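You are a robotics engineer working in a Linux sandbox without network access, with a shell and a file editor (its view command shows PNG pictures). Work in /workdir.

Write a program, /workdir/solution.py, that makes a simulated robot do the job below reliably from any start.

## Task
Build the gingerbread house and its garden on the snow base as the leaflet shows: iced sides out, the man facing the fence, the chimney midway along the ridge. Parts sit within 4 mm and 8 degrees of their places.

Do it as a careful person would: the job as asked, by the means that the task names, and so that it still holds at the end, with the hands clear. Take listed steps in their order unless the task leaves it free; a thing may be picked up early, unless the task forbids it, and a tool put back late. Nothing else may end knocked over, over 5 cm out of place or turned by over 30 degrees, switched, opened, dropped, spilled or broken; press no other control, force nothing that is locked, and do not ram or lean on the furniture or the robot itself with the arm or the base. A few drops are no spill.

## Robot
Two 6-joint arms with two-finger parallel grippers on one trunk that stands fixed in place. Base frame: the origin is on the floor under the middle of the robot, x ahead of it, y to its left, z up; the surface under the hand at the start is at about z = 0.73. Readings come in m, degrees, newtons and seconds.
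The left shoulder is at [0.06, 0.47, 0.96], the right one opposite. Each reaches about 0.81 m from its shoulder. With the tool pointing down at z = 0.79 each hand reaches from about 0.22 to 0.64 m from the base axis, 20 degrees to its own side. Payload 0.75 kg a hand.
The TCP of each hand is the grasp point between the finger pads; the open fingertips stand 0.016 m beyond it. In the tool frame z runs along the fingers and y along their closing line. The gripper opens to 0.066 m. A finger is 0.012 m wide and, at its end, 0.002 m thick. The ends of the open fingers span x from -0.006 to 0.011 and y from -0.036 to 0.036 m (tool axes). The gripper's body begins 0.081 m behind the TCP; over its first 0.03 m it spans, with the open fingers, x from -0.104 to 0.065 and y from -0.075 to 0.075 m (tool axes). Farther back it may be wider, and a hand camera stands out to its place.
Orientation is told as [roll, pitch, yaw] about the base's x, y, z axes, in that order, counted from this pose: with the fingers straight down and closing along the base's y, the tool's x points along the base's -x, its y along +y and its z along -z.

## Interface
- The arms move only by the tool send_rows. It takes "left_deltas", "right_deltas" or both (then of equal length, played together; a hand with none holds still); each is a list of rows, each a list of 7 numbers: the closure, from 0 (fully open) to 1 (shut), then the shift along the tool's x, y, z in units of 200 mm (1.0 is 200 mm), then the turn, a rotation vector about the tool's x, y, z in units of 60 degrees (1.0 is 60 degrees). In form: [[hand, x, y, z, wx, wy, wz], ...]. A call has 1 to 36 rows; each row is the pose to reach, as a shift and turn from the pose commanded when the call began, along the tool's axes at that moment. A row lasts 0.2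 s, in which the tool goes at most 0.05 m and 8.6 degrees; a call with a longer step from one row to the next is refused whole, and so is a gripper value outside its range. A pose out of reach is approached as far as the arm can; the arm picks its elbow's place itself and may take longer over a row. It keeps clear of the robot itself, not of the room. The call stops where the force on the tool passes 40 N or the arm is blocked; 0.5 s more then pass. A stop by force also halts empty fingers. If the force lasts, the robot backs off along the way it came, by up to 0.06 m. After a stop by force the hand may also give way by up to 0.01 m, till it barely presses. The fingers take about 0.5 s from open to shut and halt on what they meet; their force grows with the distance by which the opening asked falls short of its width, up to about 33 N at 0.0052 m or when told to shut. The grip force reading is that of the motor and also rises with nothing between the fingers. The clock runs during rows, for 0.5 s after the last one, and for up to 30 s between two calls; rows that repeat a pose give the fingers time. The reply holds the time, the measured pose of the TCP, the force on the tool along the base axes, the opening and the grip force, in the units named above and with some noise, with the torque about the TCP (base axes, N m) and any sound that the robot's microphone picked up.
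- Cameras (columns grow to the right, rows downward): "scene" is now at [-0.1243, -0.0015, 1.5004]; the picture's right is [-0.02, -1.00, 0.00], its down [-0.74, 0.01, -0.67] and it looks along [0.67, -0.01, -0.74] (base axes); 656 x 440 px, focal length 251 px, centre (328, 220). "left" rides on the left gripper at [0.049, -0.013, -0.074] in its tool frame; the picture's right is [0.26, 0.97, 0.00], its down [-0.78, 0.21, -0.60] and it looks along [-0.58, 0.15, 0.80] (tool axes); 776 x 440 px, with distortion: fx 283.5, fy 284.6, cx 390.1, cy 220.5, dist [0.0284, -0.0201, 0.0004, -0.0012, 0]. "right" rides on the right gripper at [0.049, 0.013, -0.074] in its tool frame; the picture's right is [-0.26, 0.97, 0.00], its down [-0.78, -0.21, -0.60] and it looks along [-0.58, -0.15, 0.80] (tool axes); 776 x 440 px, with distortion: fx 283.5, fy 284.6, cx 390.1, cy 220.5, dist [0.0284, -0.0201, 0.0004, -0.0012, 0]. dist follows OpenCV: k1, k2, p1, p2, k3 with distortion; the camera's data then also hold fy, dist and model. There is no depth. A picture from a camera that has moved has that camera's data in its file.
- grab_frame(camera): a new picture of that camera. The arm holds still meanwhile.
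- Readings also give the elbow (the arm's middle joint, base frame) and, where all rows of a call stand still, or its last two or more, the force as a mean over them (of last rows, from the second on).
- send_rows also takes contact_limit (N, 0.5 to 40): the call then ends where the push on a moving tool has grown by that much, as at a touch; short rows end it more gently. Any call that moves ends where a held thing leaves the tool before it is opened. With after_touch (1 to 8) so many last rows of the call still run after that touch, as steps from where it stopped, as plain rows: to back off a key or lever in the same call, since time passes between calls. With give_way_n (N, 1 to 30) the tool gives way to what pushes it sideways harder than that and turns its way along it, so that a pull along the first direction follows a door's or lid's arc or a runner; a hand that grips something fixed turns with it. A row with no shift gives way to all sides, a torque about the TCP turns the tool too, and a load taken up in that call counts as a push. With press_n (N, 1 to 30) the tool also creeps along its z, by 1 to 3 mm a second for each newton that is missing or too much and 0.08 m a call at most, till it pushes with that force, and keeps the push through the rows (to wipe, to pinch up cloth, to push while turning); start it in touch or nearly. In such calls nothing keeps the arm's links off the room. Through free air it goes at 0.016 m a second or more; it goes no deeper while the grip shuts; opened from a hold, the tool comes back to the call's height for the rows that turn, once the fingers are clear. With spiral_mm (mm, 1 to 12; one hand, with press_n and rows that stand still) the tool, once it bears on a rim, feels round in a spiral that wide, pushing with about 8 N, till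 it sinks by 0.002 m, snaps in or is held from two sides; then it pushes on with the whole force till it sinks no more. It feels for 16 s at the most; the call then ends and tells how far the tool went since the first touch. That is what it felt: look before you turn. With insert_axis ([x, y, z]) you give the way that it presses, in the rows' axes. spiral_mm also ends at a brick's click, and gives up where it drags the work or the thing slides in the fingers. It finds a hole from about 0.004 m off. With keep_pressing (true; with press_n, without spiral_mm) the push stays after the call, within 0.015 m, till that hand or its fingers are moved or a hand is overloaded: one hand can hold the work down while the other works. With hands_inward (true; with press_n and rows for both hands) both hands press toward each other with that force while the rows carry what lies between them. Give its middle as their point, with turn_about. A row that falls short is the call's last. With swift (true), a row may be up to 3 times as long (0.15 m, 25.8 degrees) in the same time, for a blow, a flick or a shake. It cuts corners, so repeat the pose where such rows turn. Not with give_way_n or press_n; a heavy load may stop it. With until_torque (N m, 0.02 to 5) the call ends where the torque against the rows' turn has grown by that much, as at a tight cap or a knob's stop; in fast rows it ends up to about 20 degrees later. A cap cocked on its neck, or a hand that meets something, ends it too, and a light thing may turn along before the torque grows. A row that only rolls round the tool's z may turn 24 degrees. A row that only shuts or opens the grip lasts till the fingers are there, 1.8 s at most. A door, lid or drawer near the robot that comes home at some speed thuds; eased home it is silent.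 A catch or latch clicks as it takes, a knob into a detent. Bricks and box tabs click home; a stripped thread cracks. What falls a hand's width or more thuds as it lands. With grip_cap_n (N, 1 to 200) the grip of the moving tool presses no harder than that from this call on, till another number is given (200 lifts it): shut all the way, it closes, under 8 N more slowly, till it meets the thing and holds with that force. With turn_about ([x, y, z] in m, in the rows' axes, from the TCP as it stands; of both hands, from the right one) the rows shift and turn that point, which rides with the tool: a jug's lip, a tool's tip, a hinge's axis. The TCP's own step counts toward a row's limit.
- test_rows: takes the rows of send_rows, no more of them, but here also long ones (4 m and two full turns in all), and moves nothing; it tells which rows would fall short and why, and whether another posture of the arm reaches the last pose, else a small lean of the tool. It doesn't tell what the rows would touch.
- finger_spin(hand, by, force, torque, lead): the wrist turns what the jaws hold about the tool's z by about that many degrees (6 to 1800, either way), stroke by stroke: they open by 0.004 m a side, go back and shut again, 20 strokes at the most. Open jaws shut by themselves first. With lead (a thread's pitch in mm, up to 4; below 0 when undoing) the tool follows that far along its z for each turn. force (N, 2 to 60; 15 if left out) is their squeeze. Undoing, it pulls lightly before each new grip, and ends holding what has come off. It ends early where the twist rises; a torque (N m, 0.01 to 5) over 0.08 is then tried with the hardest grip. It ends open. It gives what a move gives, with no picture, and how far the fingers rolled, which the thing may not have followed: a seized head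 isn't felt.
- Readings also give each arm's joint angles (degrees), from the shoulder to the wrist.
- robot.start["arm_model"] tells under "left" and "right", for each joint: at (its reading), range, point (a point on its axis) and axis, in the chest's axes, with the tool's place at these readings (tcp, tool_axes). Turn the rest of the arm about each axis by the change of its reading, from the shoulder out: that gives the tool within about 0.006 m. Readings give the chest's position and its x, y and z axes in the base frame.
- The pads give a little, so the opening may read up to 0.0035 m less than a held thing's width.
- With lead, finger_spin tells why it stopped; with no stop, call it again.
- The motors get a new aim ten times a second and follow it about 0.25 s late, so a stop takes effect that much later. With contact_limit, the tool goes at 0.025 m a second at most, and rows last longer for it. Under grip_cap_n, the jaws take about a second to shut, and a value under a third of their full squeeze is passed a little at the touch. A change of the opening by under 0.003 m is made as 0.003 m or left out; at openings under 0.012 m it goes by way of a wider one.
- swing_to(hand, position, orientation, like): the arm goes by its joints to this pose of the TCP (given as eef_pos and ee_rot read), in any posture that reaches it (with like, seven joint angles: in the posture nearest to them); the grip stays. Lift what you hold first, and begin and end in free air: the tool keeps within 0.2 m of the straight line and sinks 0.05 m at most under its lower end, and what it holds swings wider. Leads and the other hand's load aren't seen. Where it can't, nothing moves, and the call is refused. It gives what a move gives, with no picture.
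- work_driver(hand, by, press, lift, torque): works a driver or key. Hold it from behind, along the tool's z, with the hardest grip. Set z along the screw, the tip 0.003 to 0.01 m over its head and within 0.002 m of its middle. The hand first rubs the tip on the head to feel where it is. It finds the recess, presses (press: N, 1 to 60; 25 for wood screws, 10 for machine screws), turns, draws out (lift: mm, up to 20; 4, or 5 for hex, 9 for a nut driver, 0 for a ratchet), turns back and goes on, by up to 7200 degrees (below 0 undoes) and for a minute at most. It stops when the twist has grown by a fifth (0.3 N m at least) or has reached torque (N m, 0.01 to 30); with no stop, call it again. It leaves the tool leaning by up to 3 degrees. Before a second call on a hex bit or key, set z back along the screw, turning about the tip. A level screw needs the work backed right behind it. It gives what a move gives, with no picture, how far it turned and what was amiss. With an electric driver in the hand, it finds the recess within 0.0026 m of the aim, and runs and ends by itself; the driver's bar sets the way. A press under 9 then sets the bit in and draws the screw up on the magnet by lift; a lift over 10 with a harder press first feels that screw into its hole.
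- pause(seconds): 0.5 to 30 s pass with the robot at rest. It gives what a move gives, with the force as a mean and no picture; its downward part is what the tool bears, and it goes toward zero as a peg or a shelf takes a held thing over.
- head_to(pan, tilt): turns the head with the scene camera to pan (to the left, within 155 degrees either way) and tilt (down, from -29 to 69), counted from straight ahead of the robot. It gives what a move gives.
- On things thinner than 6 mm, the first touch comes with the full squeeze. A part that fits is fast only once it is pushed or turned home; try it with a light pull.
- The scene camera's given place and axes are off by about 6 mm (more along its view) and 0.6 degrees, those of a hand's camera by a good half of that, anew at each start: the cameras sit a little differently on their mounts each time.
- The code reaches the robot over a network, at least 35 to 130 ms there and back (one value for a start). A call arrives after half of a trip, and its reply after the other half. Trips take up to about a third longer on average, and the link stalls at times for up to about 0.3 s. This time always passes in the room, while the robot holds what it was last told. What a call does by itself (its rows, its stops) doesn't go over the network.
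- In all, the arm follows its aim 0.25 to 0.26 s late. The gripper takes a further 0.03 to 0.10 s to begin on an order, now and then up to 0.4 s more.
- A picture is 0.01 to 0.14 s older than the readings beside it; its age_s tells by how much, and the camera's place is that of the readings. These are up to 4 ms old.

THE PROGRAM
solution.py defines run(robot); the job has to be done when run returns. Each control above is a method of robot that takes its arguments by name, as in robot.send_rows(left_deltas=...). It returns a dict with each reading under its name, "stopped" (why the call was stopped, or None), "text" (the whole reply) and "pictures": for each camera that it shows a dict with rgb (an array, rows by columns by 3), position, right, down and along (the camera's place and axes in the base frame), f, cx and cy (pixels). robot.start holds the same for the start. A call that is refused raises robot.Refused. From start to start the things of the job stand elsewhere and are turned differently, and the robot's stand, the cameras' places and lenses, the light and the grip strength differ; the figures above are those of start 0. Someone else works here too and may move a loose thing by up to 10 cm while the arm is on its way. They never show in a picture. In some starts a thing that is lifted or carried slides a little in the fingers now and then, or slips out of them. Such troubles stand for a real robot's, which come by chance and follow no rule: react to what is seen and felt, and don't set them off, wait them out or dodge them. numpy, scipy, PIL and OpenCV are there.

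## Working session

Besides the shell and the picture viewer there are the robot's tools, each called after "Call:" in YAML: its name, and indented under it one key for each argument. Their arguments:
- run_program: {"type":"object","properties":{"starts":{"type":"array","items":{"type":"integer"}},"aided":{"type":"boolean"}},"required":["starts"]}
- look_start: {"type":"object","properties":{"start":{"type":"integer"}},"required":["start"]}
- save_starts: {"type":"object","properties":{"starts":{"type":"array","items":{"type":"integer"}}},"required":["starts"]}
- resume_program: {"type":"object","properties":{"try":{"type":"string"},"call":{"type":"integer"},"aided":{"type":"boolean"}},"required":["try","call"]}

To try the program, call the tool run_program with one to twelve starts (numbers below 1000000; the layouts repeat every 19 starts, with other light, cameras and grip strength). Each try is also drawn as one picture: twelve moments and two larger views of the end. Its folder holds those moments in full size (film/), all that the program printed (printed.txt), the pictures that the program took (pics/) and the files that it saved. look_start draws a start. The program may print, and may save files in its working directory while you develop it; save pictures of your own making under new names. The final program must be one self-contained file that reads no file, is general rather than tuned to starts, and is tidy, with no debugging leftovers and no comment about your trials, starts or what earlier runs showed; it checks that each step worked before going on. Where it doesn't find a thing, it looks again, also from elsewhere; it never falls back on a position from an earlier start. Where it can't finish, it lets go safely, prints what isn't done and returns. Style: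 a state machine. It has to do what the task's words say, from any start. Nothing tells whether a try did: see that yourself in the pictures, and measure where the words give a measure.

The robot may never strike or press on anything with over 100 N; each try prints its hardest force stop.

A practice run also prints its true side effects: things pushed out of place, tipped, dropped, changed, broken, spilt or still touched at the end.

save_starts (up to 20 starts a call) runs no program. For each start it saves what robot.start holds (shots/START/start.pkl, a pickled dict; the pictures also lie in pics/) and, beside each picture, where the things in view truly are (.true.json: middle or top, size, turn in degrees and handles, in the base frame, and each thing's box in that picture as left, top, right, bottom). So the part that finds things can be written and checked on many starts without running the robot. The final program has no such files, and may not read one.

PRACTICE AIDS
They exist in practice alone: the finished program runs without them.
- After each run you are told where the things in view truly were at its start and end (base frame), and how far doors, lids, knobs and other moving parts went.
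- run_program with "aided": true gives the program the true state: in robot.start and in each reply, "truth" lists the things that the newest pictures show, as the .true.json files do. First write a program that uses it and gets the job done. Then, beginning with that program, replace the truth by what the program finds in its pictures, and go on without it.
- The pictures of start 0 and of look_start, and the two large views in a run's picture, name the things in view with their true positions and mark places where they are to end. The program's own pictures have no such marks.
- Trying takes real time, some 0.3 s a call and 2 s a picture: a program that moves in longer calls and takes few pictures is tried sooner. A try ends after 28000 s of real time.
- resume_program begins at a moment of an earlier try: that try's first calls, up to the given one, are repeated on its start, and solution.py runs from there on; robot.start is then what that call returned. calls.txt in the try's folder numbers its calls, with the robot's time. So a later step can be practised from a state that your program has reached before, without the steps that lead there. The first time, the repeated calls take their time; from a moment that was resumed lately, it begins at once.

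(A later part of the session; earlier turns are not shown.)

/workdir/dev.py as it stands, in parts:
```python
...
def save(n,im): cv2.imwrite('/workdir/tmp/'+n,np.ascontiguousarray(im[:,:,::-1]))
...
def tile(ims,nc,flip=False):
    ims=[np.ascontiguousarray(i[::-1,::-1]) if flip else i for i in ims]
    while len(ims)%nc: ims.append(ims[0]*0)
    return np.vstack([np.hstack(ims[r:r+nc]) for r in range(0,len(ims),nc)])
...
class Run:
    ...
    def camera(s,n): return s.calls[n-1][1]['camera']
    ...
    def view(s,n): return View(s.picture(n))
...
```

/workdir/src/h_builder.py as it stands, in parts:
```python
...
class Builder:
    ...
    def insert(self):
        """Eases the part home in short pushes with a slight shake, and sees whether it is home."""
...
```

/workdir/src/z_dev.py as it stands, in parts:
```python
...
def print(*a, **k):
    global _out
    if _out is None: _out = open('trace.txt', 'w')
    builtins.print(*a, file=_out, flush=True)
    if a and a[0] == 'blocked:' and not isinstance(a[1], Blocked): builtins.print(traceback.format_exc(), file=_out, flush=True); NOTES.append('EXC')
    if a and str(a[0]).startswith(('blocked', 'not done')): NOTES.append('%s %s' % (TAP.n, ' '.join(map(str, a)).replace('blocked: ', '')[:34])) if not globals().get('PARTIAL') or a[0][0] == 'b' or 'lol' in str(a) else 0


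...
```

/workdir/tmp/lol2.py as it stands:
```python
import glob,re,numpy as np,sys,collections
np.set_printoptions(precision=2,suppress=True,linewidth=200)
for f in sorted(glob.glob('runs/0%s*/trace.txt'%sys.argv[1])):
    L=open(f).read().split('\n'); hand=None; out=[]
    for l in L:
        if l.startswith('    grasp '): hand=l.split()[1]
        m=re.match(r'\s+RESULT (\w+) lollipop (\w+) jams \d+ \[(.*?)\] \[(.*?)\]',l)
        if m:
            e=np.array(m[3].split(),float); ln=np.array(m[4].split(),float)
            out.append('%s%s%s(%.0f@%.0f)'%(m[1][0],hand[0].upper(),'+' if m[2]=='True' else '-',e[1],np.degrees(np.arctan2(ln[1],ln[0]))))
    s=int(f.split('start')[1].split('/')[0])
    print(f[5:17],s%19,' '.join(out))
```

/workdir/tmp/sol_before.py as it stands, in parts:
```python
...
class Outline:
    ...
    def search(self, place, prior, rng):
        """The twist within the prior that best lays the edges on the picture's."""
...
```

```bash
cd /workdir && python3 tmp/lol2.py 64; grep -nE "^(dropped|blocked|not done|REVIEW|SET_DOWN|HAND_OVER|BEGIN_SEARCH|SURVEY|PRESENT)|RESULT|STOP|SOUND|identify|^    grasp " runs/064_start361/trace.txt | awk -F: '$1>520' | cut -c1-150 | head -150
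```

```text
064_start355 13 rR-(9@-64) rR+(1@-101) lR-(8@-123) lL-(8@126) lL+(1@-129)
064_start356 14 rR+(1@153) lL+(1@-117)
064_start357 15 rR+(0@169) lR+(1@0)
064_start358 16 rR+(0@-143) lL-(10@131) lL+(1@121)
064_start359 17 lL-(6@-21) rR-(10@-49) rR-(8@49) rR+(0@-166) lL+(2@-33)
064_start360 18 rR-(9@-53) rR-(6@172) rR+(0@-126) lR+(0@-124)
064_start361 0 rR-(6@-149) rR-(10@-128) rR-(8@87) rR-(7@-77) rR+(1@-51) lR-(7@-68) lL-(10@130) lL-(8@-2) lL-(8@29) lL-(6@151) lL-(0@0) lL-(8@-121) lL-(11@54) lL-(14@57) lL-(9@91) lL-(7@112) lL-(7@-172) lL-(4@-146) lL-(0@0) lR-(8@-69) lL-(8@-82) lL-(8@-62) lL-(0@0) lL-(10@-128) lL-(0@0) lL-(11@18) lL-(7@157) lL-(7@146) lL-(9@129) lL-(0@0) lL-(9@93) lL-(3@-138) lL-(6@-173) lL-(0@0) lR-(8@19) lL-(7@-155) lL-(0@0) rR-(8@73) rR-(7@77) rR-(8@-41) rR-(8@127)
064_start363 2 rR+(1@131) lR-(8@-163) lL+(0@53)
064_start366 5 rR+(2@-132) lL-(6@0) lL+(1@60)
064_start367 6 rR+(1@-63) lR-(9@47) lL+(1@-117)
064_start369 8 rR-(8@-120) rR+(0@-153) lR-(7@89) lL+(0@146)
064_start370 9 rR+(0@-135) lL+(0@108)
539:    RESULT right pointed tree half True jams 1 [0.7 2.7] [0.6 0.1 0.4] true None
541:    grasp right [   3.7   49.    -0.     0.  -127.3  127.3] 0.0 final [ 565.1 -216.1  770.8]
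622:    RESULT man True jams 5 [1.4 3. ] [ 0.5 -1.2 -0.6] true None
624:BEGIN_SEARCH [right lollipop] call 561 t=879 real=1528 cpu=119
641:    identify lollipop near [ 594.8 -276.6  760.4] e67 [ 607.1 -303.9  755.4] [-4.6  7.8  4.3] 
643:BEGIN_SEARCH [right lollipop] call 571 t=907 real=1558 cpu=127
661:    identify lollipop near [624.2 -26.4 747.3] e67 [646.2  -9.2 748.8] [-7.8 -6.2  0.5] 
663:    grasp right [   0.    -1.8   10.5 -110.4  110.4   29.6] 0.7 final [ 609.7 -304.2  754.5]
709:    RESULT right lollipop False jams 0 [3.5 6.3] [-3.  -1.8  0.4] true None
711:    grasp right [   1.8   -3.1   10.  -132.4   76.4   48.2] 1.3 final [550.8  -4.7 776.5]
751:    RESULT right lollipop False jams 0 [ 5.7 10.5] [-3.5 -4.5  0.4] true None
753:    grasp right [   1.7   -0.5   10.5 -168.8   22.2   45.2] 0.7 final [548.9  -6.4 776.5]
795:    RESULT right lollipop False jams 0 [4.5 7.9] [0.2 4.5 0.4] true None
797:    grasp right [   3.5   -0.9   10.  -163.1   21.5   59.4] 1.3 final [557.2  -1.3 776.5]
884:    RESULT right lollipop False jams 0 [3.7 6.9] [ 0.8 -3.6  0.5] true None
886:    grasp right [   1.7   -0.5   10.5 -168.8   22.2   45.2] 0.7 final [552.9  -8.  776.7]
927:    RESULT right lollipop True jams 0 [0.7 1.4] [ 0.4 -0.5  0.4] true None
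929:    grasp right [   9.2    3.3    7.1   50.4 -132.8  -11.6] 2.2  [646.6  -9.1 748.9]
939:HAND_OVER [left lollipop] call 838 t=1215 real=2134 cpu=165
940:    grasp left [ -2.6   2.6 -12.    0.   -0.  -45. ] 0.5  [303.   31.7 941.4]
948:HAND_OVER [left lollipop] call 853 t=1248 real=2171 cpu=169
949:    grasp right [ -1.3  -1.3  10.5 -58.  140.   15.5] 0.7 final [327.3 -76.2 954.4]
1015:    RESULT left lollipop False jams 0 [4.3 6.7] [ 1.6 -4.   0.4] true None
1017:    grasp left [  1.7  -1.   10.5  44.1 164.5  -3.9] 0.1 final [383.1 123.1 775.4]
1056:    RESULT left lollipop False jams 0 [5.5 9.7] [-3.5  4.2  0.6] true None
1058:    grasp left [ -0.   -1.9  10.5 122.  122.  -10.7] 0.1 final [383.7 132.5 776.1]
1099:    RESULT left lollipop False jams 0 [4.7 8. ] [ 4.6 -0.2  0.3] true None
1101:    grasp left [ -0.   -0.1  10.7 131.9 101.2 -23.3] 0.3 final [387.3 123.7 775.7]
1140:    RESULT left lollipop False jams 0 [4.4 7.6] [3.8 2.1 0.3] true None
1142:    grasp left [ -0.   -0.1  10.7 131.9 101.2 -23.3] 0.3 final [388.3 126.2 775.7]
1182:    RESULT left lollipop False jams 0 [3.9 5.9] [-3.4  1.9  0.3] true None
1184:    grasp left [   3.2    1.8   10.    46.6 -173.9   -0. ] 0.0 final [382.2 130.5 775.5]
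1236:    RESULT left lollipop False jams 0 [0. 0.] [0. 0. 0.] true None
1238:BEGIN_SEARCH [left lollipop] call 1165 t=1592 real=2852 cpu=202
1253:    identify lollipop near [366.7 127.8 762.7] e30 [388.4 146.6 760.1] [-7.1 -6.8  2. ] 
1255:    grasp left [ -4.6   2.6   9.3  33.9 126.4 -15.8] 2.0 final [388.4 146.6 760.1]
1293:    RESULT left lollipop False jams 0 [4.9 8.4] [-2.5 -4.2  0. ] true None
1295:    grasp left [  2.6  -2.6  10.   68.9 166.3   0. ] 0.0 final [384.  124.7 775.2]
1332:    RESULT left lollipop False jams 0 [ 6.  10.6] [3.5 4.8 0.1] true None
1334:    grasp left [  1.3  -1.3  10.5  65.3 157.7  -5.7] 0.1 final [395.4 127.4 775.5]
1383:    RESULT left lollipop False jams 0 [ 5.5 13.7] [ 3.   4.6 -0.2] true None
1385:    grasp left [  0.   -0.   10.7  41.5 155.1  -7.3] 0.3 final [394.9 127.3 775.3]
1426:    RESULT left lollipop False jams 0 [5.1 9.1] [-0.1  5.1  0.2] true None
1428:    grasp left [ -0.   -0.1  10.7 131.9 101.2 -23.3] 0.3 final [393.2 129.6 775.6]
1467:    RESULT left lollipop False jams 0 [4.3 6.7] [-1.6  4.   0.4] true None
1469:    grasp left [ -0.   -0.1  10.7 131.9 101.2 -23.3] 0.3 final [391.  129.3 775.6]
1508:    RESULT left lollipop False jams 0 [4.2 7.2] [-4.1 -0.6  0.3] true None
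1510:    grasp left [ -1.7  -1.   10.5 170.8  45.8 -14.9] 0.1 final [386.5 127.1 775.6]
1549:    RESULT left lollipop False jams 0 [8.5 4.3] [-7.  -4.8  0.1] true None
1551:    grasp left [  3.2  -1.9  10.   46.6 173.9   0. ] 0.0 final [381.6 125.7 775.2]
1594:    RESULT left lollipop False jams 0 [0. 0.] [0. 0. 0.] true None
1596:BEGIN_SEARCH [left lollipop] call 1484 t=1954 real=3608 cpu=243
1611:    identify lollipop near [422.9 112.  761.8] e22 [417.9 135.5 761.2] [ 1.8 -9.7  1.4] 
1613:    grasp left [  1.3 -12.   -0.8 -56.5  51.   83.7] 0.4  [417.9 135.5 761.2]
1620:BEGIN_SEARCH [left lollipop] call 1498 t=1994 real=3648 cpu=252
1637:    identify lollipop near [420.  118.6 763.1] e29 [418.2 136.7 761.5] [ 1.6 -9.6  2.1] 
1639:    grasp left [  6.6  -7.4  -6.9 -33.5 -65.6 -29.7] 0.5  [418.2 136.7 761.5]
1649:HAND_OVER [left lollipop] call 1518 t=2048 real=3710 cpu=262
1650:    grasp right [  1.3   1.3  10.5 151.2  62.6 -40.5] 0.7 final [ 361.  -130.6  915.8]
1695:    RESULT left lollipop False jams 0 [4.7 7.6] [ 1.7 -4.4  0.4] true None
1697:    grasp left [ -0.1   0.   10.7 177.3  -0.  -31.3] 0.3 final [388.9 120.4 775.6]
1738:    RESULT left lollipop False jams 0 [4.5 8.1] [ 0.6 -4.5  0.1] true None
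1740:    grasp left [  -0.     0.    10.7 -145.6   84.    25.7] 0.3 final [387.9 121.1 775.4]
1782:    RESULT left lollipop False jams 0 [4.5 7.8] [ 2.1 -3.9  0.6] true None
1784:    grasp left [ -1.7  -1.   10.5 170.8  45.8 -14.9] 0.1 final [389.3 120.7 776. ]
1828:    RESULT left lollipop False jams 0 [0. 0.] [0. 0. 0.] true None
1830:BEGIN_SEARCH [left lollipop] call 1704 t=2276 real=4146 cpu=282
1849:    identify lollipop near [275.4 183.2 735.8] e60 [256.7 179.9 740. ] [9.4 2.7 2.3] 
1851:    grasp left [  1.4   5.1   9.3 111.7  85.7 -52.1] 2.0 final [256.7 179.9 740. ]
1900:    RESULT left lollipop False jams 0 [6.1 9.6] [-3.8 -4.8  0.1] true None
1902:    grasp left [ -1.3  -1.3  10.5 162.2  67.2 -14.2] 0.1 final [384.6 123.9 775.5]
1952:    RESULT left lollipop False jams 0 [0. 0.] [0. 0. 0.] true None
1954:BEGIN_SEARCH [left lollipop] call 1827 t=2433 real=4426 cpu=299
1972:    identify lollipop near [297.7 166.3 740.1] e78 [271.3 174.7 738. ] [ 9.4 -2.9  1.7] 
1974:    grasp left [  1.1  -9.8   7.  -64.4 103.9  72. ] 0.6  [271.3 174.7 738. ]
1984:HAND_OVER [left lollipop] call 1848 t=2484 real=4479 cpu=308
1985:    grasp right [ -3.6   1.  -12.    0.   -0.  -15. ] 0.5  [298.9  65.6 940.7]
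1993:HAND_OVER [left lollipop] call 1862 t=2509 real=4517 cpu=311
1994:    grasp left [ -1.   -3.6  10.  142.8 109.6   0. ] 0.0 final [313.7 -67.9 928.8]
2065:    RESULT left lollipop False jams 0 [ 2.5 11. ] [ 2.4  0.8 -0.2] true None
2067:    grasp left [  1.7   0.5  10.5 168.8  22.2 -45.2] 0.7 final [392.8 124.2 775.3]
2109:    RESULT left lollipop False jams 0 [3.3 6.6] [-3.   1.3  0.3] true None
2111:    grasp left [ -3.2  -1.8  10.  173.9  46.6   0. ] 0.0 final [389.  128.2 775.9]
2151:    RESULT left lollipop False jams 0 [4.1 7.3] [-3.4  2.3  0.2] true None
2153:    grasp left [  -1.7    1.    10.5 -170.8   45.8   14.9] 0.1 final [389.5 129.3 775.9]
2194:    RESULT left lollipop False jams 0 [5.3 9.1] [-3.3  4.1  0.5] true None
2196:    grasp left [  0.5  -1.8  10.5 104.6 136.3  -9.2] 0.1 final [390.6 130.4 776.1]
2263:    RESULT left lollipop False jams 0 [0. 0.] [0. 0. 0.] true None
2265:BEGIN_SEARCH [left lollipop] call 2140 t=2829 real=5125 cpu=351
2282:    identify lollipop near [361.2  93.4 762.8] e21 [352.5  68.3 768.8] [ 3.4  9.3 -1.6] 
2284:    grasp left [-11.   -3.8   3.1 -43.5  78.5  -1.4] 1.0  [352.5  68.3 768.8]
2294:HAND_OVER [left lollipop] call 2162 t=2885 real=5177 cpu=362
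2295:    grasp right [ -1.8   3.1  10.   71.6 124.  -26.1] 1.3 final [302.8 102.2 934.3]
2366:SET_DOWN [left lollipop] call 2211 t=2949 real=5288 cpu=387
2367:BEGIN_SEARCH [left lollipop] call 2216 t=2966 real=5310 cpu=388
2385:    identify lollipop near [ 497.2 -325.7  762.5] e38 [ 525.9 -319.9  760.3] [-9.7 -1.8  1.3] 
2387:    grasp right [  1.  -11.7   3.  -86.3  37.6  58.5] 1.0  [ 525.9 -319.9  760.3]
2397:HAND_OVER [left lollipop] call 2234 t=3008 real=5356 cpu=397
2398:    grasp left [ -3.5  -0.9  10.  -18.3 139.    6.7] 1.3 final [319.8  22.8 902.6]
2437:    RESULT left lollipop False jams 0 [4.4 9.4] [-0.2  4.4 -0.8] true None
2439:    grasp left [  3.7  -0.   10.    0.  180.    0. ] 0.0 final [393.4 128.2 774.4]
2479:    RESULT left lollipop False jams 0 [10.7  3.4] [-6.9 -6.2 -5.4] true None
2481:    grasp left [ -2.6  -2.6  10.  166.3  68.9   0. ] 0.0 final [381.4 124.3 770. ]
2518:    RESULT left lollipop False jams 0 [7.6 6.5] [-5.7 -0.7 -4.9] true None
2520:    grasp left [ -0.   -3.7  10.  127.3 127.3   0. ] 0.0 final [385.7 128.1 770.8]
2562:    RESULT left lollipop False jams 0 [0. 0.] [0. 0. 0.] true None
2564:BEGIN_SEARCH [left lollipop] call 2394 t=3206 real=5720 cpu=429
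2584:    identify lollipop near [384.6 117.9 759.5] e16 [398.8 142.1 761.8] [-4.5 -8.8  1.1] 
2586:    grasp left [ -0.2 -12.    1.  -78.3  30.6  51.5] 1.6  [398.8 142.1 761.8]
2596:HAND_OVER [left lollipop] call 2417 t=3265 real=5777 cpu=440
2597:    grasp right [ -1.8  -0.   10.5   0.  150.    0. ] 0.7 final [379.1 -44.6 979.1]
2830:SET_DOWN [left lollipop] call 2642 t=3494 real=6341 cpu=469
2831:BEGIN_SEARCH [left lollipop] call 2647 t=3509 real=6364 cpu=469
2849:    identify lollipop near [ 457.8 -314.3  760.9] e20 [ 449.2 -343.1  761.8] [3.1 9.5 0.2] 
2851:    grasp right [  3.7   3.7   9.3 136.9  56.7 -63.9] 2.0 final [ 449.2 -343.1  761.8]
2916:    RESULT left lollipop False jams 0 [4.7 8. ] [ 3.8  1.3 -2.4] true None
2918:    grasp left [  3.7  -0.   10.    0.  180.    0. ] 0.0 final [394.4 123.9 771.8]
2960:    RESULT left lollipop False jams 0 [8.8 7.4] [-6.1 -2.9 -5.6] true None
2962:    grasp left [ -1.   -3.6  10.  142.8 109.6   0. ] 0.0 final [384.1 126.7 769.2]
3010:    RESULT left lollipop False jams 0 [0. 0.] [0. 0. 0.] true None
3012:BEGIN_SEARCH [left lollipop] call 2824 t=3739 real=6809 cpu=499
3027:    identify lollipop near [410.  100.7 762. ] e7 [394.1 112.3 761.1] [ 7.7 -6.3  0.9] 
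3050:BEGIN_SEARCH [left lollipop] call 2842 t=3792 real=6864 cpu=510
3066:    identify lollipop near [415.5 100.5 759.9] e11 [395.8 112.6 760.1] [ 7.7 -6.   2.1] 
3082:    identify lollipop near [571.1 -65.1 750.7] e5 [552.4 -19.  785.4] [4.1 1.  9.1] 
3098:BEGIN_SEARCH [left lollipop] call 2866 t=3872 real=6947 cpu=527
3113:blocked: no view of the place
3121:    grasp right [-6.4 28.1 -0.  89.8  7.9  7.9] 0.2 final [ 375.4 -325.1  759.7]
3154:    RESULT left fence True jams 1 [0.7 1. ] [-0.4  0.1 -0.6] true None
3156:    grasp right [-0.9 29.4 -0.  89.8 -7.9 -7.9] 0.1 final [ 372.  -226.7  758.5]
3189:    RESULT right fence True jams 1 [0.5 2.1] [ 0.3  0.1 -0.4] true None
3191:REVIEW [None] call 2930 t=3970 real=7104 cpu=541
3250:BEGIN_SEARCH [chimney] call 2937 t=3990 real=7129 cpu=547
3268:    identify chimney near [551.7 -54.9 758. ] e65 [537.4 -63.1 771.3] [ 6.4  7.6 -0.9] 
3271:BEGIN_SEARCH [chimney] call 2946 t=4021 real=7162 cpu=555
3289:    identify chimney near [537.1 -53.9 761.5] e42 [538.6 -63.2 771.1] [ 6.7  7.4 -0.4] 
3292:BEGIN_SEARCH [chimney] call 2955 t=4056 real=7197 cpu=561
3311:    identify chimney near [534.4 -70.9 760.8] e57 [538.9 -61.  770.2] [6.  7.9 1.5] 
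3317:BEGIN_SEARCH [man] call 2963 t=4081 real=7227 cpu=569
3335:    identify man near [403.5 -16.7 763.3] e43 [405.  -18.7 758.5] [-0.8 -1.5  9.9] 
3337:    grasp right [-13.5  33.7  16.6 171.4  -1.6 -30.2] 2.7  [405.  -18.7 758.5]
3344:    grasp right [  17.5   32.    15.6 -177.3    0.    31.3] 2.2  [405.6 -18.4 757.4]
3354:HAND_OVER [man] call 2988 t=4143 real=7312 cpu=579
3355:    grasp left [  -4.8   48.7   -0.   -29.6  110.4 -110.4] 0.9 final [341.6 -62.4 898.2]
3387:    RESULT man True jams 1 [0.3 0.5] [-0.2 -0.1  0.2] true None
3389:    grasp right [  5.1   1.4   9.3 156.3  20.6 -72.9] 2.0 final [561.9 -11.9 778.7]
3430:    RESULT right lollipop False jams 0 [4.2 8.4] [1.2 4.  0.6] true None
3432:    grasp right [  5.3   0.    9.3 163.1  -0.  -76.1] 2.0 final [562.7  -8.  775.5]
3471:    RESULT right lollipop False jams 0 [4.  7.4] [0.9 3.8 0.6] true None
3473:    grasp right [  5.3   0.    9.3 163.1  -0.  -76.1] 2.0 final [562.3  -8.  775.5]
```

View /workdir/runs/064_start361/film.png

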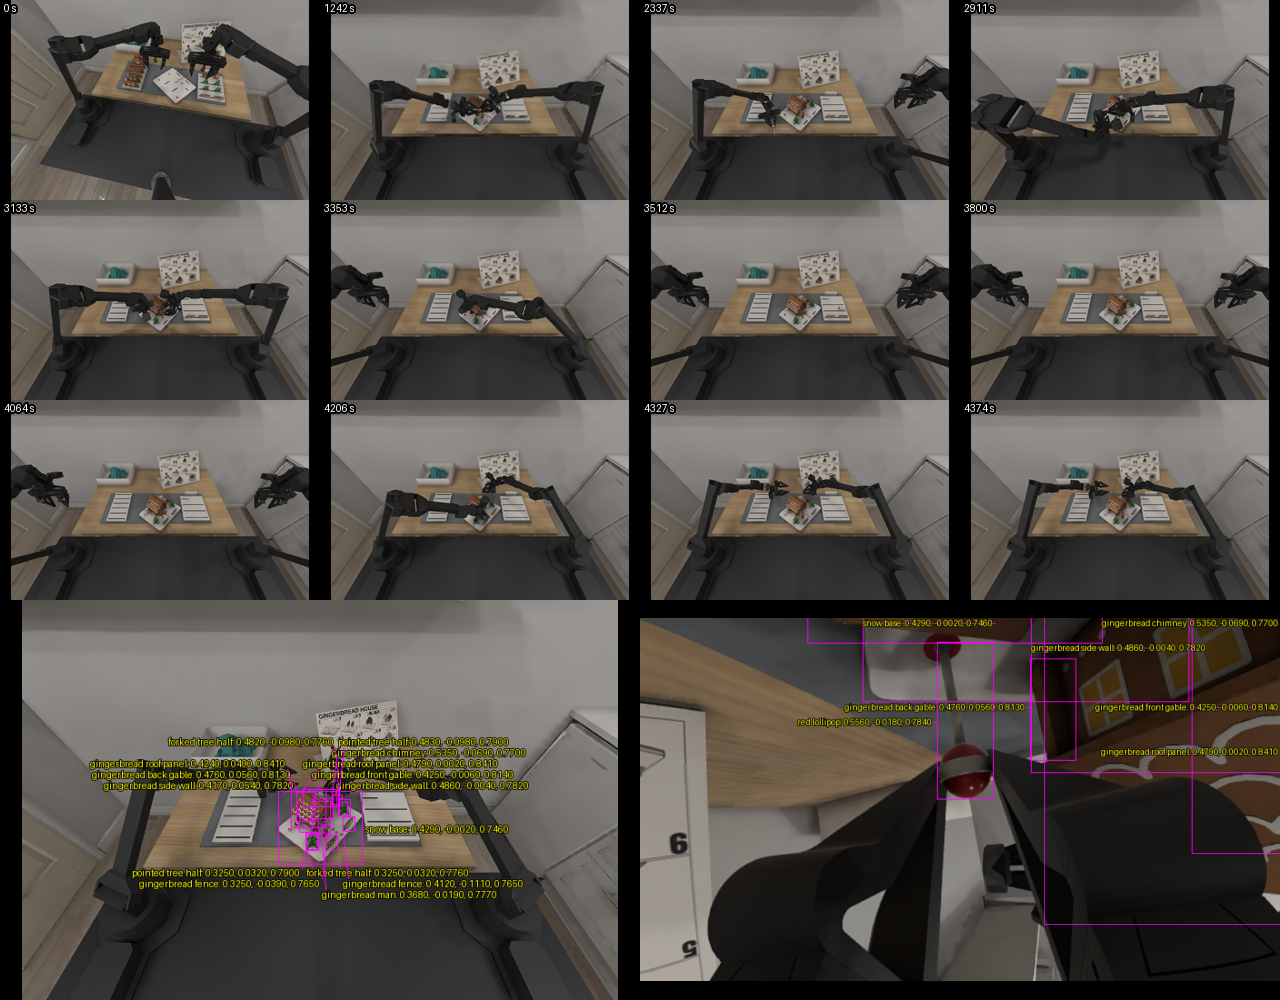

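```bash
cd /workdir && tail -22 runs/064_start361/trace.txt | cut -c1-170; python3 - <<'E'
import sys; sys.path.insert(0,'/workdir')
from dev import *
import re
R=Run('064_start361')
for n,c in enumerate(R.calls):
    t=c[2].get('text','') if isinstance(c[2],dict) else ''
    m=re.search(r'(?i)(sound|heard)[^\n]*',t)
    if m: print(n+1,m[0][:120])
E
grep -n "MAX_CALLS\|MAX_" src/z_dev.py; grep -E "snug" runs/064_start361/trace.txt | sed -n 6,22p | cut -c1-140
```

```text
      nudge #3206 2 [0.2 1.8] [-0.6  0.4]
      seat #3208 [ 1.2 -0.6  6.8  0.  -0.5 -0.2] [-1.9, -1.6, 1.5]
    held [-0.6  0.1 -0.   1.3 -0.4 -0.3] 20.0
not done: chimney
not done: right lollipop
not done: left lollipop
FINAL left wall None
FINAL right wall None
FINAL back gable None
FINAL front gable None
FINAL left roof panel None
FINAL right roof panel None
FINAL chimney None
FINAL left forked tree half None
FINAL right forked tree half None
FINAL left pointed tree half None
FINAL right pointed tree half None
FINAL man None
FINAL right lollipop None
FINAL left lollipop None
FINAL left fence None
FINAL right fence None
1701 heard: thud
133:        if TAP.n > globals().get('MAX_CALLS', 3200): return None
      snug ball [-0.2 -0.2  1.3] tip [ 0.2 -0.6] hop [ 0.1 -1.5 -4. ] x [ 0.2 -0.9] bias [0. 0.]
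      snug ball [-0.4  0.4  1.1] tip [-0.6  0.3] hop [-0.4  0.5 -0.6] x [-1.  0.] bias [-0.1  0.3]
      snug ball [-0.3 -0.5 -0.8] tip [-4.  -0.1] hop [-0.4  1.5 -0.1] x [-0.9  0.3] bias [ 0.1 -0. ]
      snug ball [ 0.2 -0.3  2.4] tip [-0.3  1.3] hop [0.6 2.5 0.4] x [-0.8 -0.4] bias [-0.2  0. ]
      snug ball [-0.1 -0.5  1.4] tip [ 0.1 -0.1] hop [-0.1 -0.8 -0.2] x [-0.7  0.6] bias [-0.4 -0.1]
      snug ball [-0.8 -0.2  5.2] tip [8.7 7. ] hop [-0.6  0.1 -0.1] x [-1.  -0.3] bias [-0.1 -0.3]
      snug ball [-0.  -0.4  1.9] tip [1.2 2.4] hop [-0.6  0.2 -0.2] x [-0.3 -0.5] bias [-0.1 -0.3]
      snug ball [ 0.2 -0.3  0.9] tip [-0.4 -0.3] hop [ 0.1 -0.5 -0.3] x [-1.  -0.3] bias [0.1 0. ]
      snug ball [ 0.3 -0.1 -0. ] tip [-0.4 -0.3] hop [-0.1 -0.6  0.1] x [-1. -0.] bias [-0.1 -0.2]
      snug ball [-0.5 -0.7  2. ] tip [-0.8  1.1] hop [1.5 3.1 0.1] x [-0.9 -0.2] bias [-0.3 -0.4]
      snug ball [-0.5 -0.2  1.1] tip [-1.6  0.8] hop [-0.7 -3.6  0.2] x [-0.7  0.7] bias [-0.2 -0.6]
      snug ball [ 0.1 -0.6  1.1] tip [-0.2 -0.7] hop [-0.2  0.3 -0. ] x [-0.8 -0.5] bias [-0.1 -0.8]
      snug ball [ 0.  -0.8  1.6] tip [-0.5 -0.6] hop [-0.1 -0.1  0.1] x [-0.9 -0.2] bias [ 0.2 -0.6]
      snug ball [-0.1 -0.3  3.2] tip [9.7 3.1] hop [ 0.2  0.9 -0.1] x [-1.  -0.3] bias [ 0.2 -0.2]
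      snug ball [ 0.1 -0.4  1.3] tip [ 0.8 -0.5] hop [0.4 0.  0.2] x [ 0.  -0.9] bias [ 0.2 -0.2]
      snug ball [-0.1 -0.3  0.6] tip [-0.5  0.8] hop [0.1 0.  0.1] x [-0.8 -0.4] bias [0.  0.1]
      snug ball [-0.1  0.7  0.7] tip [-1.1  0.4] hop [-0.4  0.2 -1.4] x [-0.7  0.6] bias [0.  0.4]
```

```bash
cd /workdir && sed -n 929,1060p runs/064_start361/trace.txt | grep -vE "rack|mat ok|block ok" | cut -c1-150
```

```text
    grasp right [   9.2    3.3    7.1   50.4 -132.8  -11.6] 2.2  [646.6  -9.1 748.9]
APPROACH [left lollipop] call 829 t=1202 real=2121 cpu=164
      lollipop ok | #831r e17 q0.87 s20 z1.0 d2.2/2.3
      lollipop ok | #833r e14 q0.66 s28 z1.3 d0.9/0.3
GRIP [left lollipop] call 833 t=1208 real=2127 cpu=164
      lollipop ok | #838r e12 q0.61 s32 z0.9 d1.1/2.4
    held [-0.4  0.2 -0.2  0.7 -1.3 -2.2] 21.1
STEER [left lollipop] call 838 t=1215 real=2134 cpu=164
HAND_OVER [left lollipop] call 838 t=1215 real=2134 cpu=165
    grasp left [ -2.6   2.6 -12.    0.   -0.  -45. ] 0.5  [303.   31.7 941.4]
APPROACH [left lollipop] call 840 t=1230 real=2149 cpu=168
      lollipop ok | #842l e6 q0.71 s12 z0.9 d1.5/1.6 | #843r e14 q0.64 s26 z0.4 d0.2/0.6
      lollipop ok | #845l e4 q0.50 s17 z0.5 d0.2/0.3 | #846r e17 q0.70 s25 z0.1 d0.1/0.2
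GRIP [left lollipop] call 846 t=1238 real=2161 cpu=169
      lollipop ok | #852l e-6 q0.32 s51 z1.5 d2.7/5.4 | #853r e7 q0.71 s10 z0.6 d1.5/2.5
    held [ 1.4  0.   0.5  1.5  2.2 -0.2] 19.8
STEER [left lollipop] call 853 t=1248 real=2171 cpu=169
HAND_OVER [left lollipop] call 853 t=1248 real=2171 cpu=169
    grasp right [ -1.3  -1.3  10.5 -58.  140.   15.5] 0.7 final [327.3 -76.2 954.4]
APPROACH [left lollipop] call 855 t=1264 real=2186 cpu=171
      lollipop ok | #858r e12 q1.00 s9 z1.0 d0.9/3.4 | #859l e-5 q0.33 s52 z0.8 d0.2/1.1
      lollipop ok | #861r e17 q0.95 s12 z0.3 d0.3/0.3 | #862l e-13 q0.22 s53 z0.6 d1.0/1.7
GRIP [left lollipop] call 862 t=1271 real=2197 cpu=172
      lollipop ok | #869r e17 q0.73 s33 z1.7 d3.5/6.0 | #870l e2 q0.49 s14 z0.7 d2.8/6.2
    held [ 0.9  0.1 -0.3  4.   4.3 -0.5] 19.5
STEER [left lollipop] call 870 t=1282 real=2208 cpu=173
BRING [left lollipop] call 870 t=1282 real=2208 cpu=173
POST [left lollipop] call 873 t=1294 real=2220 cpu=173
      base ok | #875l e32 q0.90 s39 z0.9 d3.2/0.3 | #876r e39 q0.95 s48 z0.7 d0.5/0.2
      lollipop ok | #875l e-1 q0.26 s4 z0.1 d0.2/0.4 | #876r e18 q0.66 s36 z0.7 d0.3/0.4
    held [ 1.1 -0.  -0.4  3.8  4.5 -0.5] 19.5
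ALIGN [left lollipop] call 876 t=1296 real=2224 cpu=175
      base ok | #878l e34 q0.91 s38 z0.4 d0.4/0.1 | #879r e42 q0.95 s51 z0.3 d0.1/0.0
      lollipop ok | #878l e-1 q0.34 s7 z0.4 d0.1/0.1 | #879r e17 q0.64 s36 z0.2 d0.1/0.0
      seat #880 [-1.2  1.5 13.5  0.1  0.   0.3] [-0.5, 1.0, 1.5]
      nudge #882 2 [0.7 1.9] [0.4 0.6]
      seat #885 [-1.1  0.5  9.2 -0.3 -0.1  0.4] [-4.0, -7.2, 3.4]
    held [ 1.1  0.  -0.5  3.7  4.5 -0.5] 19.4
BALANCE [left lollipop] call 885 t=1306 real=2237 cpu=175
      seat #885 [-1.1  0.5  9.2 -0.3 -0.1  0.4] [-4.0, -7.2, 3.4]
      nudge #892 6 [0.5 1.3] [-0.7 -1.1]
      seat #892 [ 0.7 -1.2  9.5 -0.1  0.   0.1] [-1.5, -1.8, -0.1]
      nudge #893 0 [-0.1 -0.4] [-0.1 -0.4]
      seat #893 [ 0.2 -0.2  9.2  0.1  0.1  0.1] [-2.2, -2.8, 5.5]
      nudge #895 1 [ 1.3 -0.6] [0.3 0.4]
      seat #895 [-0.6  0.2  8.8 -0.2  0.2  0.1] [1.5, 3.8, 4.7]
      nudge #902 6 [ 2.3 -0. ] [0.6 1.6]
      seat #902 [-0.7  0.2  7.9 -1.  -0.6  0.6] [-3.0, -2.9, 2.5]
      nudge #905 2 [1.5 1.2] [-0.   0.8]
      base ok | #906l e32 q0.89 s36 z0.4 d0.2/0.1 | #907r e40 q0.93 s53 z0.7 d0.5/0.1
      lollipop ok | #906l e-1 q0.44 s8 z1.9 d3.8/1.4 | #907r e18 q0.72 s33 z1.2 d2.3/2.1
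      seat #907 [-0.3 -3.8  9.5 -3.9 -0.8  0.2] 
STEER [left lollipop] call 908 t=1327 real=2293 cpu=176
BRING [left lollipop] call 908 t=1327 real=2293 cpu=176
POST [left lollipop] call 910 t=1328 real=2296 cpu=176
      base ok | #911l e34 q0.90 s37 z0.4 d0.4/0.0 | #912r e41 q0.96 s48 z0.5 d0.4/0.1
      lollipop ok | #911l e-1 q0.29 s4 z0.3 d0.8/1.7 | #912r e20 q0.70 s38 z1.0 d1.0/1.7
    held [ 2.6  0.   1.2  2.2  4.5 -0. ] 19.0
ALIGN [left lollipop] call 912 t=1328 real=2300 cpu=178
      base ok | #914l e33 q0.88 s37 z0.5 d0.2/0.0 | #915r e41 q0.94 s52 z0.8 d0.4/0.1
      lollipop ok | #914l e1 q0.45 s7 z0.7 d0.4/0.1 | #915r e21 q0.71 s35 z0.3 d0.1/0.0
      seat #916 [-0.7 -1.9 13.8 -0.2  0.2 -0.1] [-2.9, -6.0, 0.8]
      seat #917 [ 0.6  0.1 12.8  0.1  0.  -0.1] [-4.7, -9.0, 0.6]
      nudge #917 0 [-0.2 -0.2] [-0.2 -0.2]
      nudge #923 5 [ 0.7 -1.1] [-0.1  0.5]
      seat #924 [-1.2 -1.   7.4 -0.3  0.5  0.1] [-4.2, -7.3, 1.7]
    held [ 2.4  0.   1.5  2.2  4.5 -0.1] 19.0
BALANCE [left lollipop] call 924 t=1340 real=2318 cpu=178
      seat #924 [-1.2 -1.   7.4 -0.3  0.5  0.1] [-4.2, -7.3, 1.7]
      nudge #926 1 [-1.   0.7] [-0.1 -0.1]
      seat #926 [-0.2 -0.5  5.9 -0.3  0.3  0.2] [2.6, 4.7, -0.5]
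      nudge #929 2 [-1.5  1.1] [0.3 0.5]
      seat #929 [-0.7 -0.1  2.6 -0.5  0.4  0.2] [-4.9, -6.3, -0.4]
      nudge #930 0 [0.4 0.2] [0.4 0.2]
      seat #930 [-0.3  0.2  0.6 -0.3  0.2  0.3] [0.8, 1.6, 1.4]
      base ok | #931l e33 q0.91 s36 z0.5 d0.3/0.1 | #932r e40 q0.92 s53 z0.2 d0.1/0.0
      lollipop ok | #931l e0 q0.38 s7 z0.2 d0.2/0.1 | #932r e23 q0.77 s31 z0.9 d0.2/0.1
      seat #932 [-0.4 -0.4  0.1 -0.5  0.1  0.2] 
      nudge #932 0 [-0.1  0.3] [-0.1  0.3]
RELEASE [left lollipop] call 932 t=1346 real=2338 cpu=179
      snug ball [-0.2 -0.2  1.3] tip [ 0.2 -0.6] hop [ 0.1 -1.5 -4. ] x [ 0.2 -0.9] bias [0. 0.]
INSPECT [left lollipop] call 934 t=1350 real=2346 cpu=179
      base ok | #935l e33 q0.91 s36 z0.4 d0.2/0.1 | #936r e30 q0.89 s35 z0.6 d0.3/0.1
      lollipop ok | #935l e2 q0.51 s10 z1.5 d4.2/6.7 | #936r e19 q0.86 s25 z1.2 d4.0/6.1
    RESULT left lollipop False jams 0 [4.3 6.7] [ 1.6 -4.   0.4] true None
CHOOSE [left lollipop] call 936 t=1350 real=2348 cpu=179
    grasp left [  1.7  -1.   10.5  44.1 164.5  -3.9] 0.1 final [383.1 123.1 775.4]
APPROACH [left lollipop] call 936 t=1350 real=2348 cpu=180
      base ok | #939l e41 q0.84 s97 z1.3 d0.2/0.4
      lollipop ok | #939l e23 q0.96 s18 z0.7 d0.2/0.4
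      base ok | #941l e44 q0.89 s77 z1.2 d0.5/0.1
      lollipop ok | #941l e29 q0.97 s24 z0.4 d0.2/0.2
GRIP [left lollipop] call 941 t=1363 real=2361 cpu=180
      lollipop ok | #946l e17 q0.79 s24 z1.2 d1.0/1.4
    held [-1.2  0.  -1.3  1.1 -0.9 -0.3] 19.2
STEER [left lollipop] call 946 t=1370 real=2372 cpu=180
BRING [left lollipop] call 946 t=1370 real=2372 cpu=180
POST [left lollipop] call 948 t=1372 real=2376 cpu=181
      base ok | #951l e44 q0.92 s72 z1.2 d0.3/0.3 | #952r e43 q0.98 s53 z0.5 d0.2/0.2
      lollipop ok | #951l e18 q0.78 s21 z0.6 d0.4/0.2 | #952r e7 q0.72 s11 z1.5 d0.7/0.4
    held [-1.5  0.1 -1.1  1.2 -1.3 -0.3] 19.0
ALIGN [left lollipop] call 952 t=1378 real=2386 cpu=181
      base ok | #954l e43 q0.90 s66 z1.3 d0.4/0.0 | #955r e45 q0.99 s52 z0.6 d0.1/0.1
      lollipop ok | #954l e13 q0.66 s22 z0.5 d0.2/0.2 | #955r e3 q0.49 s9 z0.7 d0.2/0.1
      seat #956 [ 0.4  0.  14.5 -0.  -0.1 -0.3] [0.4, -1.0, 1.2]
      nudge #957 1 [0.9 0.9] [-0.1  0.4]
      seat #960 [-2.3  2.2  5.8  0.5  0.6 -0.3] [-1.6, 2.5, -0.1]
    held [-1.6  0.1 -0.9  1.2 -1.5 -0.3] 18.9
BALANCE [left lollipop] call 960 t=1387 real=2401 cpu=182
      seat #960 [-2.3  2.2  5.8  0.5  0.6 -0.3] [-1.6, 2.5, -0.1]
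      nudge #966 5 [1.8 1.1] [-0.6 -0.3]
      seat #966 [ 0.5 -0.5  4.7  0.1 -0.1 -0.4] [0.8, -0.3, -0.2]
      nudge #968 1 [0.9 0.8] [0.7 0.1]
      seat #968 [-0.6  1.   1.5  0.3  0.4 -0.5] [-1.4, -0.3, 0.3]
      nudge #969 0 [ 0.8 -0. ] [ 0.8 -0. ]
      seat #969 [-0.4  1.1  0.   0.3  0.4 -0.5] [-0.6, -0.1, 1.2]
      base ok | #970l e44 q0.90 s73 z0.5 d0.3/0.1 | #971r e45 q0.98 s51 z0.7 d0.2/0.1
      lollipop ok | #970l e17 q0.78 s19 z0.5 d0.2/0.1 | #971r e2 q0.46 s7 z0.5 d0.3/0.1
      seat #971 [-0.4  0.2 -0.1  0.   0.2 -0.5] 
      nudge #971 0 [0.2 0.2] [0.2 0.2]
RELEASE [left lollipop] call 971 t=1395 real=2426 cpu=183
      snug ball [-0.4  0.4  1.1] tip [-0.6  0.3] hop [-0.4  0.5 -0.6] x [-1.  0.] bias [-0.1  0.3]
INSPECT [left lollipop] call 973 t=1399 real=2433 cpu=183
      base ok | #974l e45 q0.91 s74 z0.5 d0.2/0.1 | #975r e45 q0.98 s53 z0.2 d0.0/0.0
      lollipop ok | #974l e20 q0.92 s21 z1.7 d5.3/9.5 | #975r e15 q0.79 s17 z1.4 d5.5/9.7
    RESULT left lollipop False jams 0 [5.5 9.7] [-3.5  4.2  0.6] true None
CHOOSE [left lollipop] call 975 t=1399 real=2436 cpu=184
    grasp left [ -0.   -1.9  10.5 122.  122.  -10.7] 0.1 final [383.7 132.5 776.1]
APPROACH [left lollipop] call 975 t=1399 real=2436 cpu=184
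      base ok | #978l e44 q0.83 s119 z1.0 d0.9/0.2
```

```bash
cd /workdir && cat > tmp/v.py <<'E'
import sys; sys.path.insert(0,'/workdir')
from dev import *
R=Run(sys.argv[1]); ims=[]
for n in map(int,sys.argv[2].split(',')):
    v=R.view(n); im=np.ascontiguousarray(v.rgb.astype(np.uint8))[90:400,230:560]
    im=np.clip(im.astype(float)*1.5,0,255).astype(np.uint8)
    im=cv2.resize(im,None,fx=1.15,fy=1.15,interpolation=cv2.INTER_CUBIC)
    cv2.putText(im,'%d%s'%(n,R.camera(n)[0]),(3,18),0,0.6,(255,255,0),2); ims.append(im)
save('m.png',tile(ims,int(sys.argv[3])))
E
python3 tmp/v.py 064_start361 838,845,846,852,853,861,862,869,879,936,941,946,970,974,975 5
```

```text
(no output)
```

View /workdir/tmp/m.png

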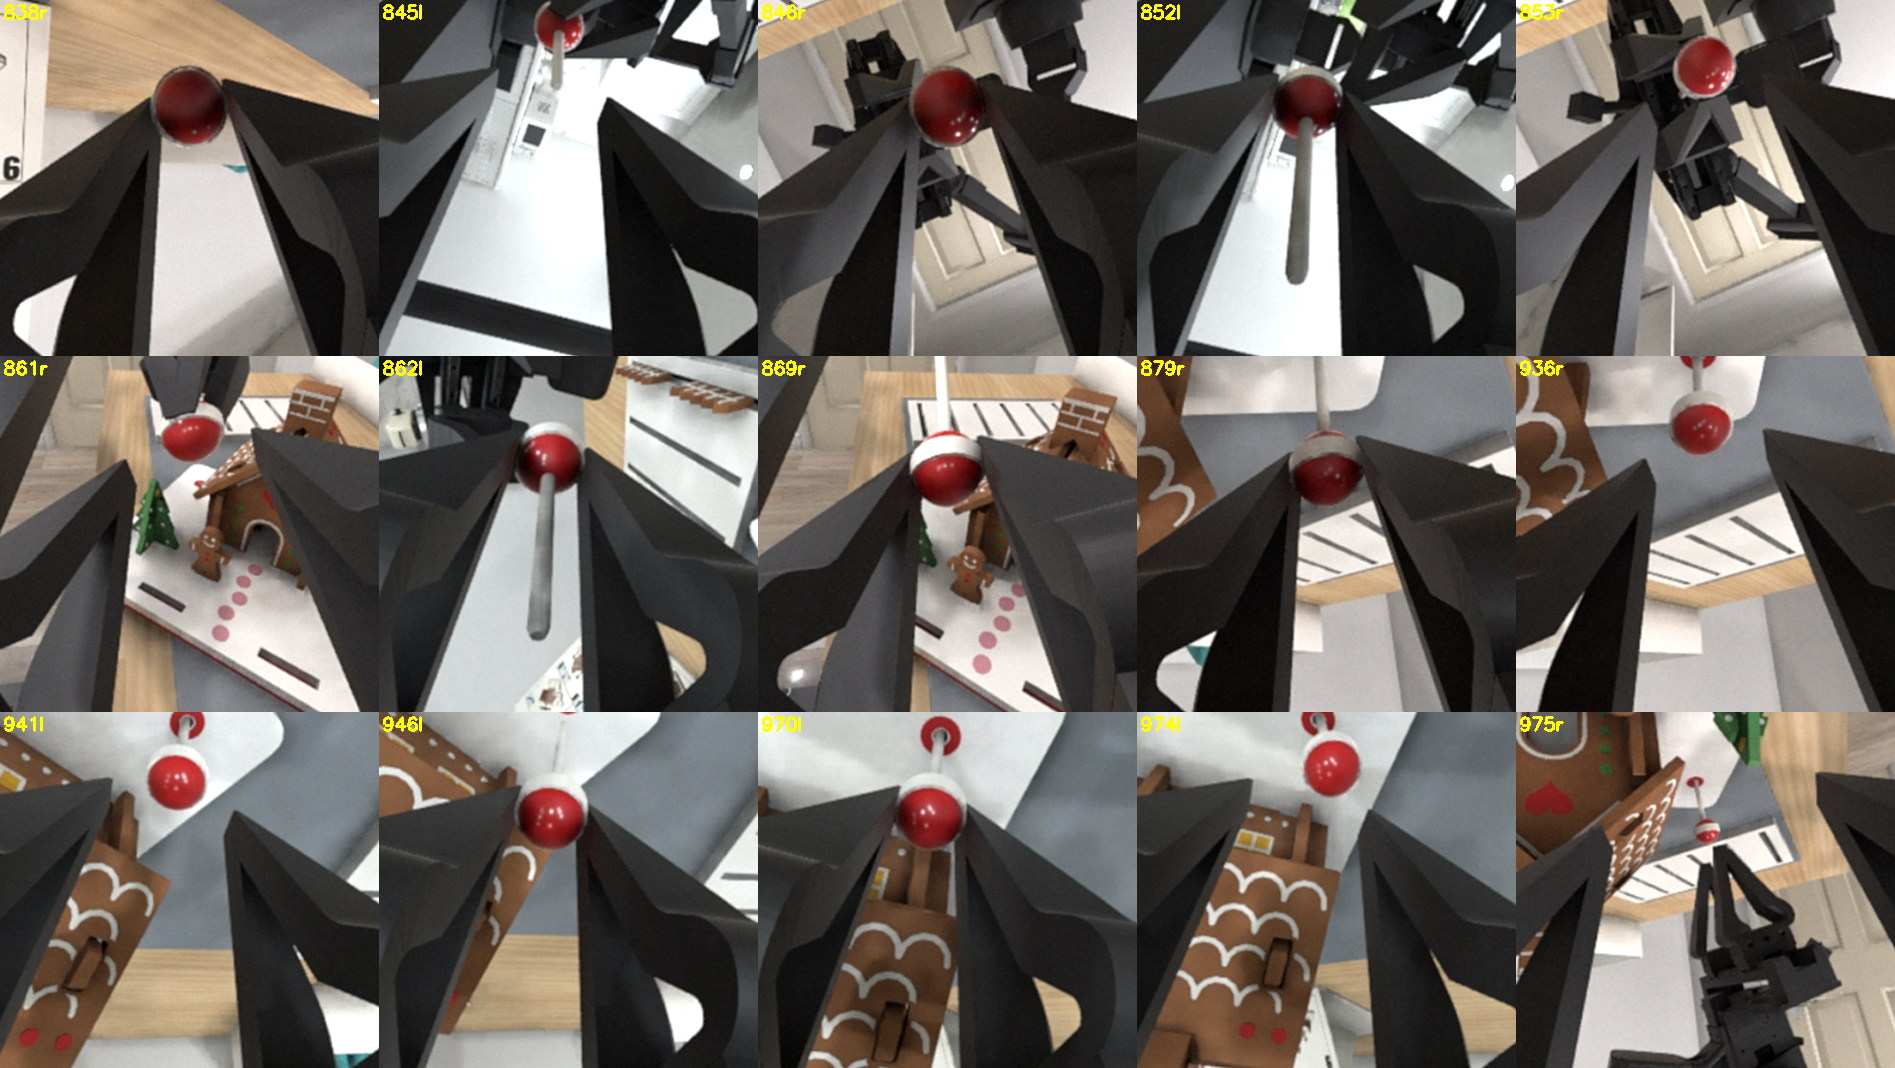

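```bash
cd /workdir && python3 - <<'E'
import sys; sys.path.insert(0,'/workdir')
from dev import *
L=pickle.load(open('runs/064_start361/log.pkl','rb')); C=L['calls']; S=L['states']
def state(n): return [s for s in S if s[2]<=n][-1][:2]
out=[]
for n,c in enumerate(C):
    if n<560: continue
    r=c[2]
    if c[1].get('grip_cap_n'):
        h='left' if 'left_deltas' in c[1] else 'right'
        out.append('%d%s %.1f/%.0f'%(n+1,h[0],r[h+'_opening']*1000,r[h+'_gripper_force']))
print(' | '.join(out))
for n,c in enumerate(C):
    r=c[2]
    if n<560 or 'left_contact_force' not in r: continue
    for h in ('left','right'):
        f=np.array(r[h+'_contact_force'])
        if np.linalg.norm(f)>14 and h+'_deltas' in c[1]: print(n+1,h,f,state(n), r['stopped'])
E
python3 tmp/v.py 064_start361 1163,1164,1165,1373,1374,1482,1483,2282,2283,2284,2317,2318,2319,2357,2358 5
```

```text
587r 20.3/11 | 631r 19.8/11 | 667r 20.3/12 | 704r 20.3/12 | 801r 20.3/10 | 836r 21.1/11 | 849l 20.8/12 | 866r 20.6/10 | 944l 19.0/11 | 983l 20.2/10 | 1024l 20.2/11 | 1064l 20.0/10 | 1102l 19.5/11 | 1182l 19.7/11 | 1214l 19.5/11 | 1248l 19.5/10 | 1297l 19.5/11 | 1337l 19.5/10 | 1376l 19.5/12 | 1416l 19.8/11 | 1453l 18.9/10 | 1516l 20.3/11 | 1529r 20.2/11 | 1581l 19.4/10 | 1625l 19.5/11 | 1669l 19.7/11 | 1727l 20.5/10 | 1777l 20.2/11 | 1846l 21.1/12 | 1858r 19.5/11 | 1874l 20.6/10 | 1946l 19.4/11 | 1987l 19.5/11 | 2029l 18.6/10 | 2066l 19.7/11 | 2160l 20.3/10 | 2172r 19.5/10 | 2232r 19.4/10 | 2245l 20.2/10 | 2291l 19.5/10 | 2329l 18.9/11 | 2366l 18.4/10 | 2415l 20.2/11 | 2427r 18.6/11 | 2663r 20.6/11 | 2744l 18.9/11 | 2788l 17.0/11 | 2881r 6.1/12 | 2907r 6.1/12 | 2986r 8.5/15 | 2998l 6.4/19 | 3030r 20.2/10 | 3075r 20.3/10 | 3109r 19.8/11 | 3152r 19.8/10 | 3194r 20.2/11
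1727 left [-1.4  6.9 12.9] ('grip', 'left lollipop') NoneTraceback (most recent call last):
  File "/workdir/tmp/v.py", line 5, in <module>
    v=R.view(n); im=np.ascontiguousarray(v.rgb.astype(np.uint8))[90:400,230:560]
  File "/workdir/dev.py", line 38, in view
    def view(s,n): return View(s.picture(n))
                               ~~~~~~~~~^^^
  File "/workdir/dev.py", line 37, in picture
    def picture(s,n): return dict(s.calls[n-1][2]['pictures'][s.camera(n)],rgb=cv2.imread(s.files[n])[:,:,::-1] if n in s.files else np.zeros((440,656 if s.camera(n)=="scene" else 776,3)))
                                                              ~~~~~~~~^^^
  File "/workdir/dev.py", line 36, in camera
    def camera(s,n): return s.calls[n-1][1]['camera']
                            ~~~~~~~~~~~~~~~^^^^^^^^^^
KeyError: 'camera'
```

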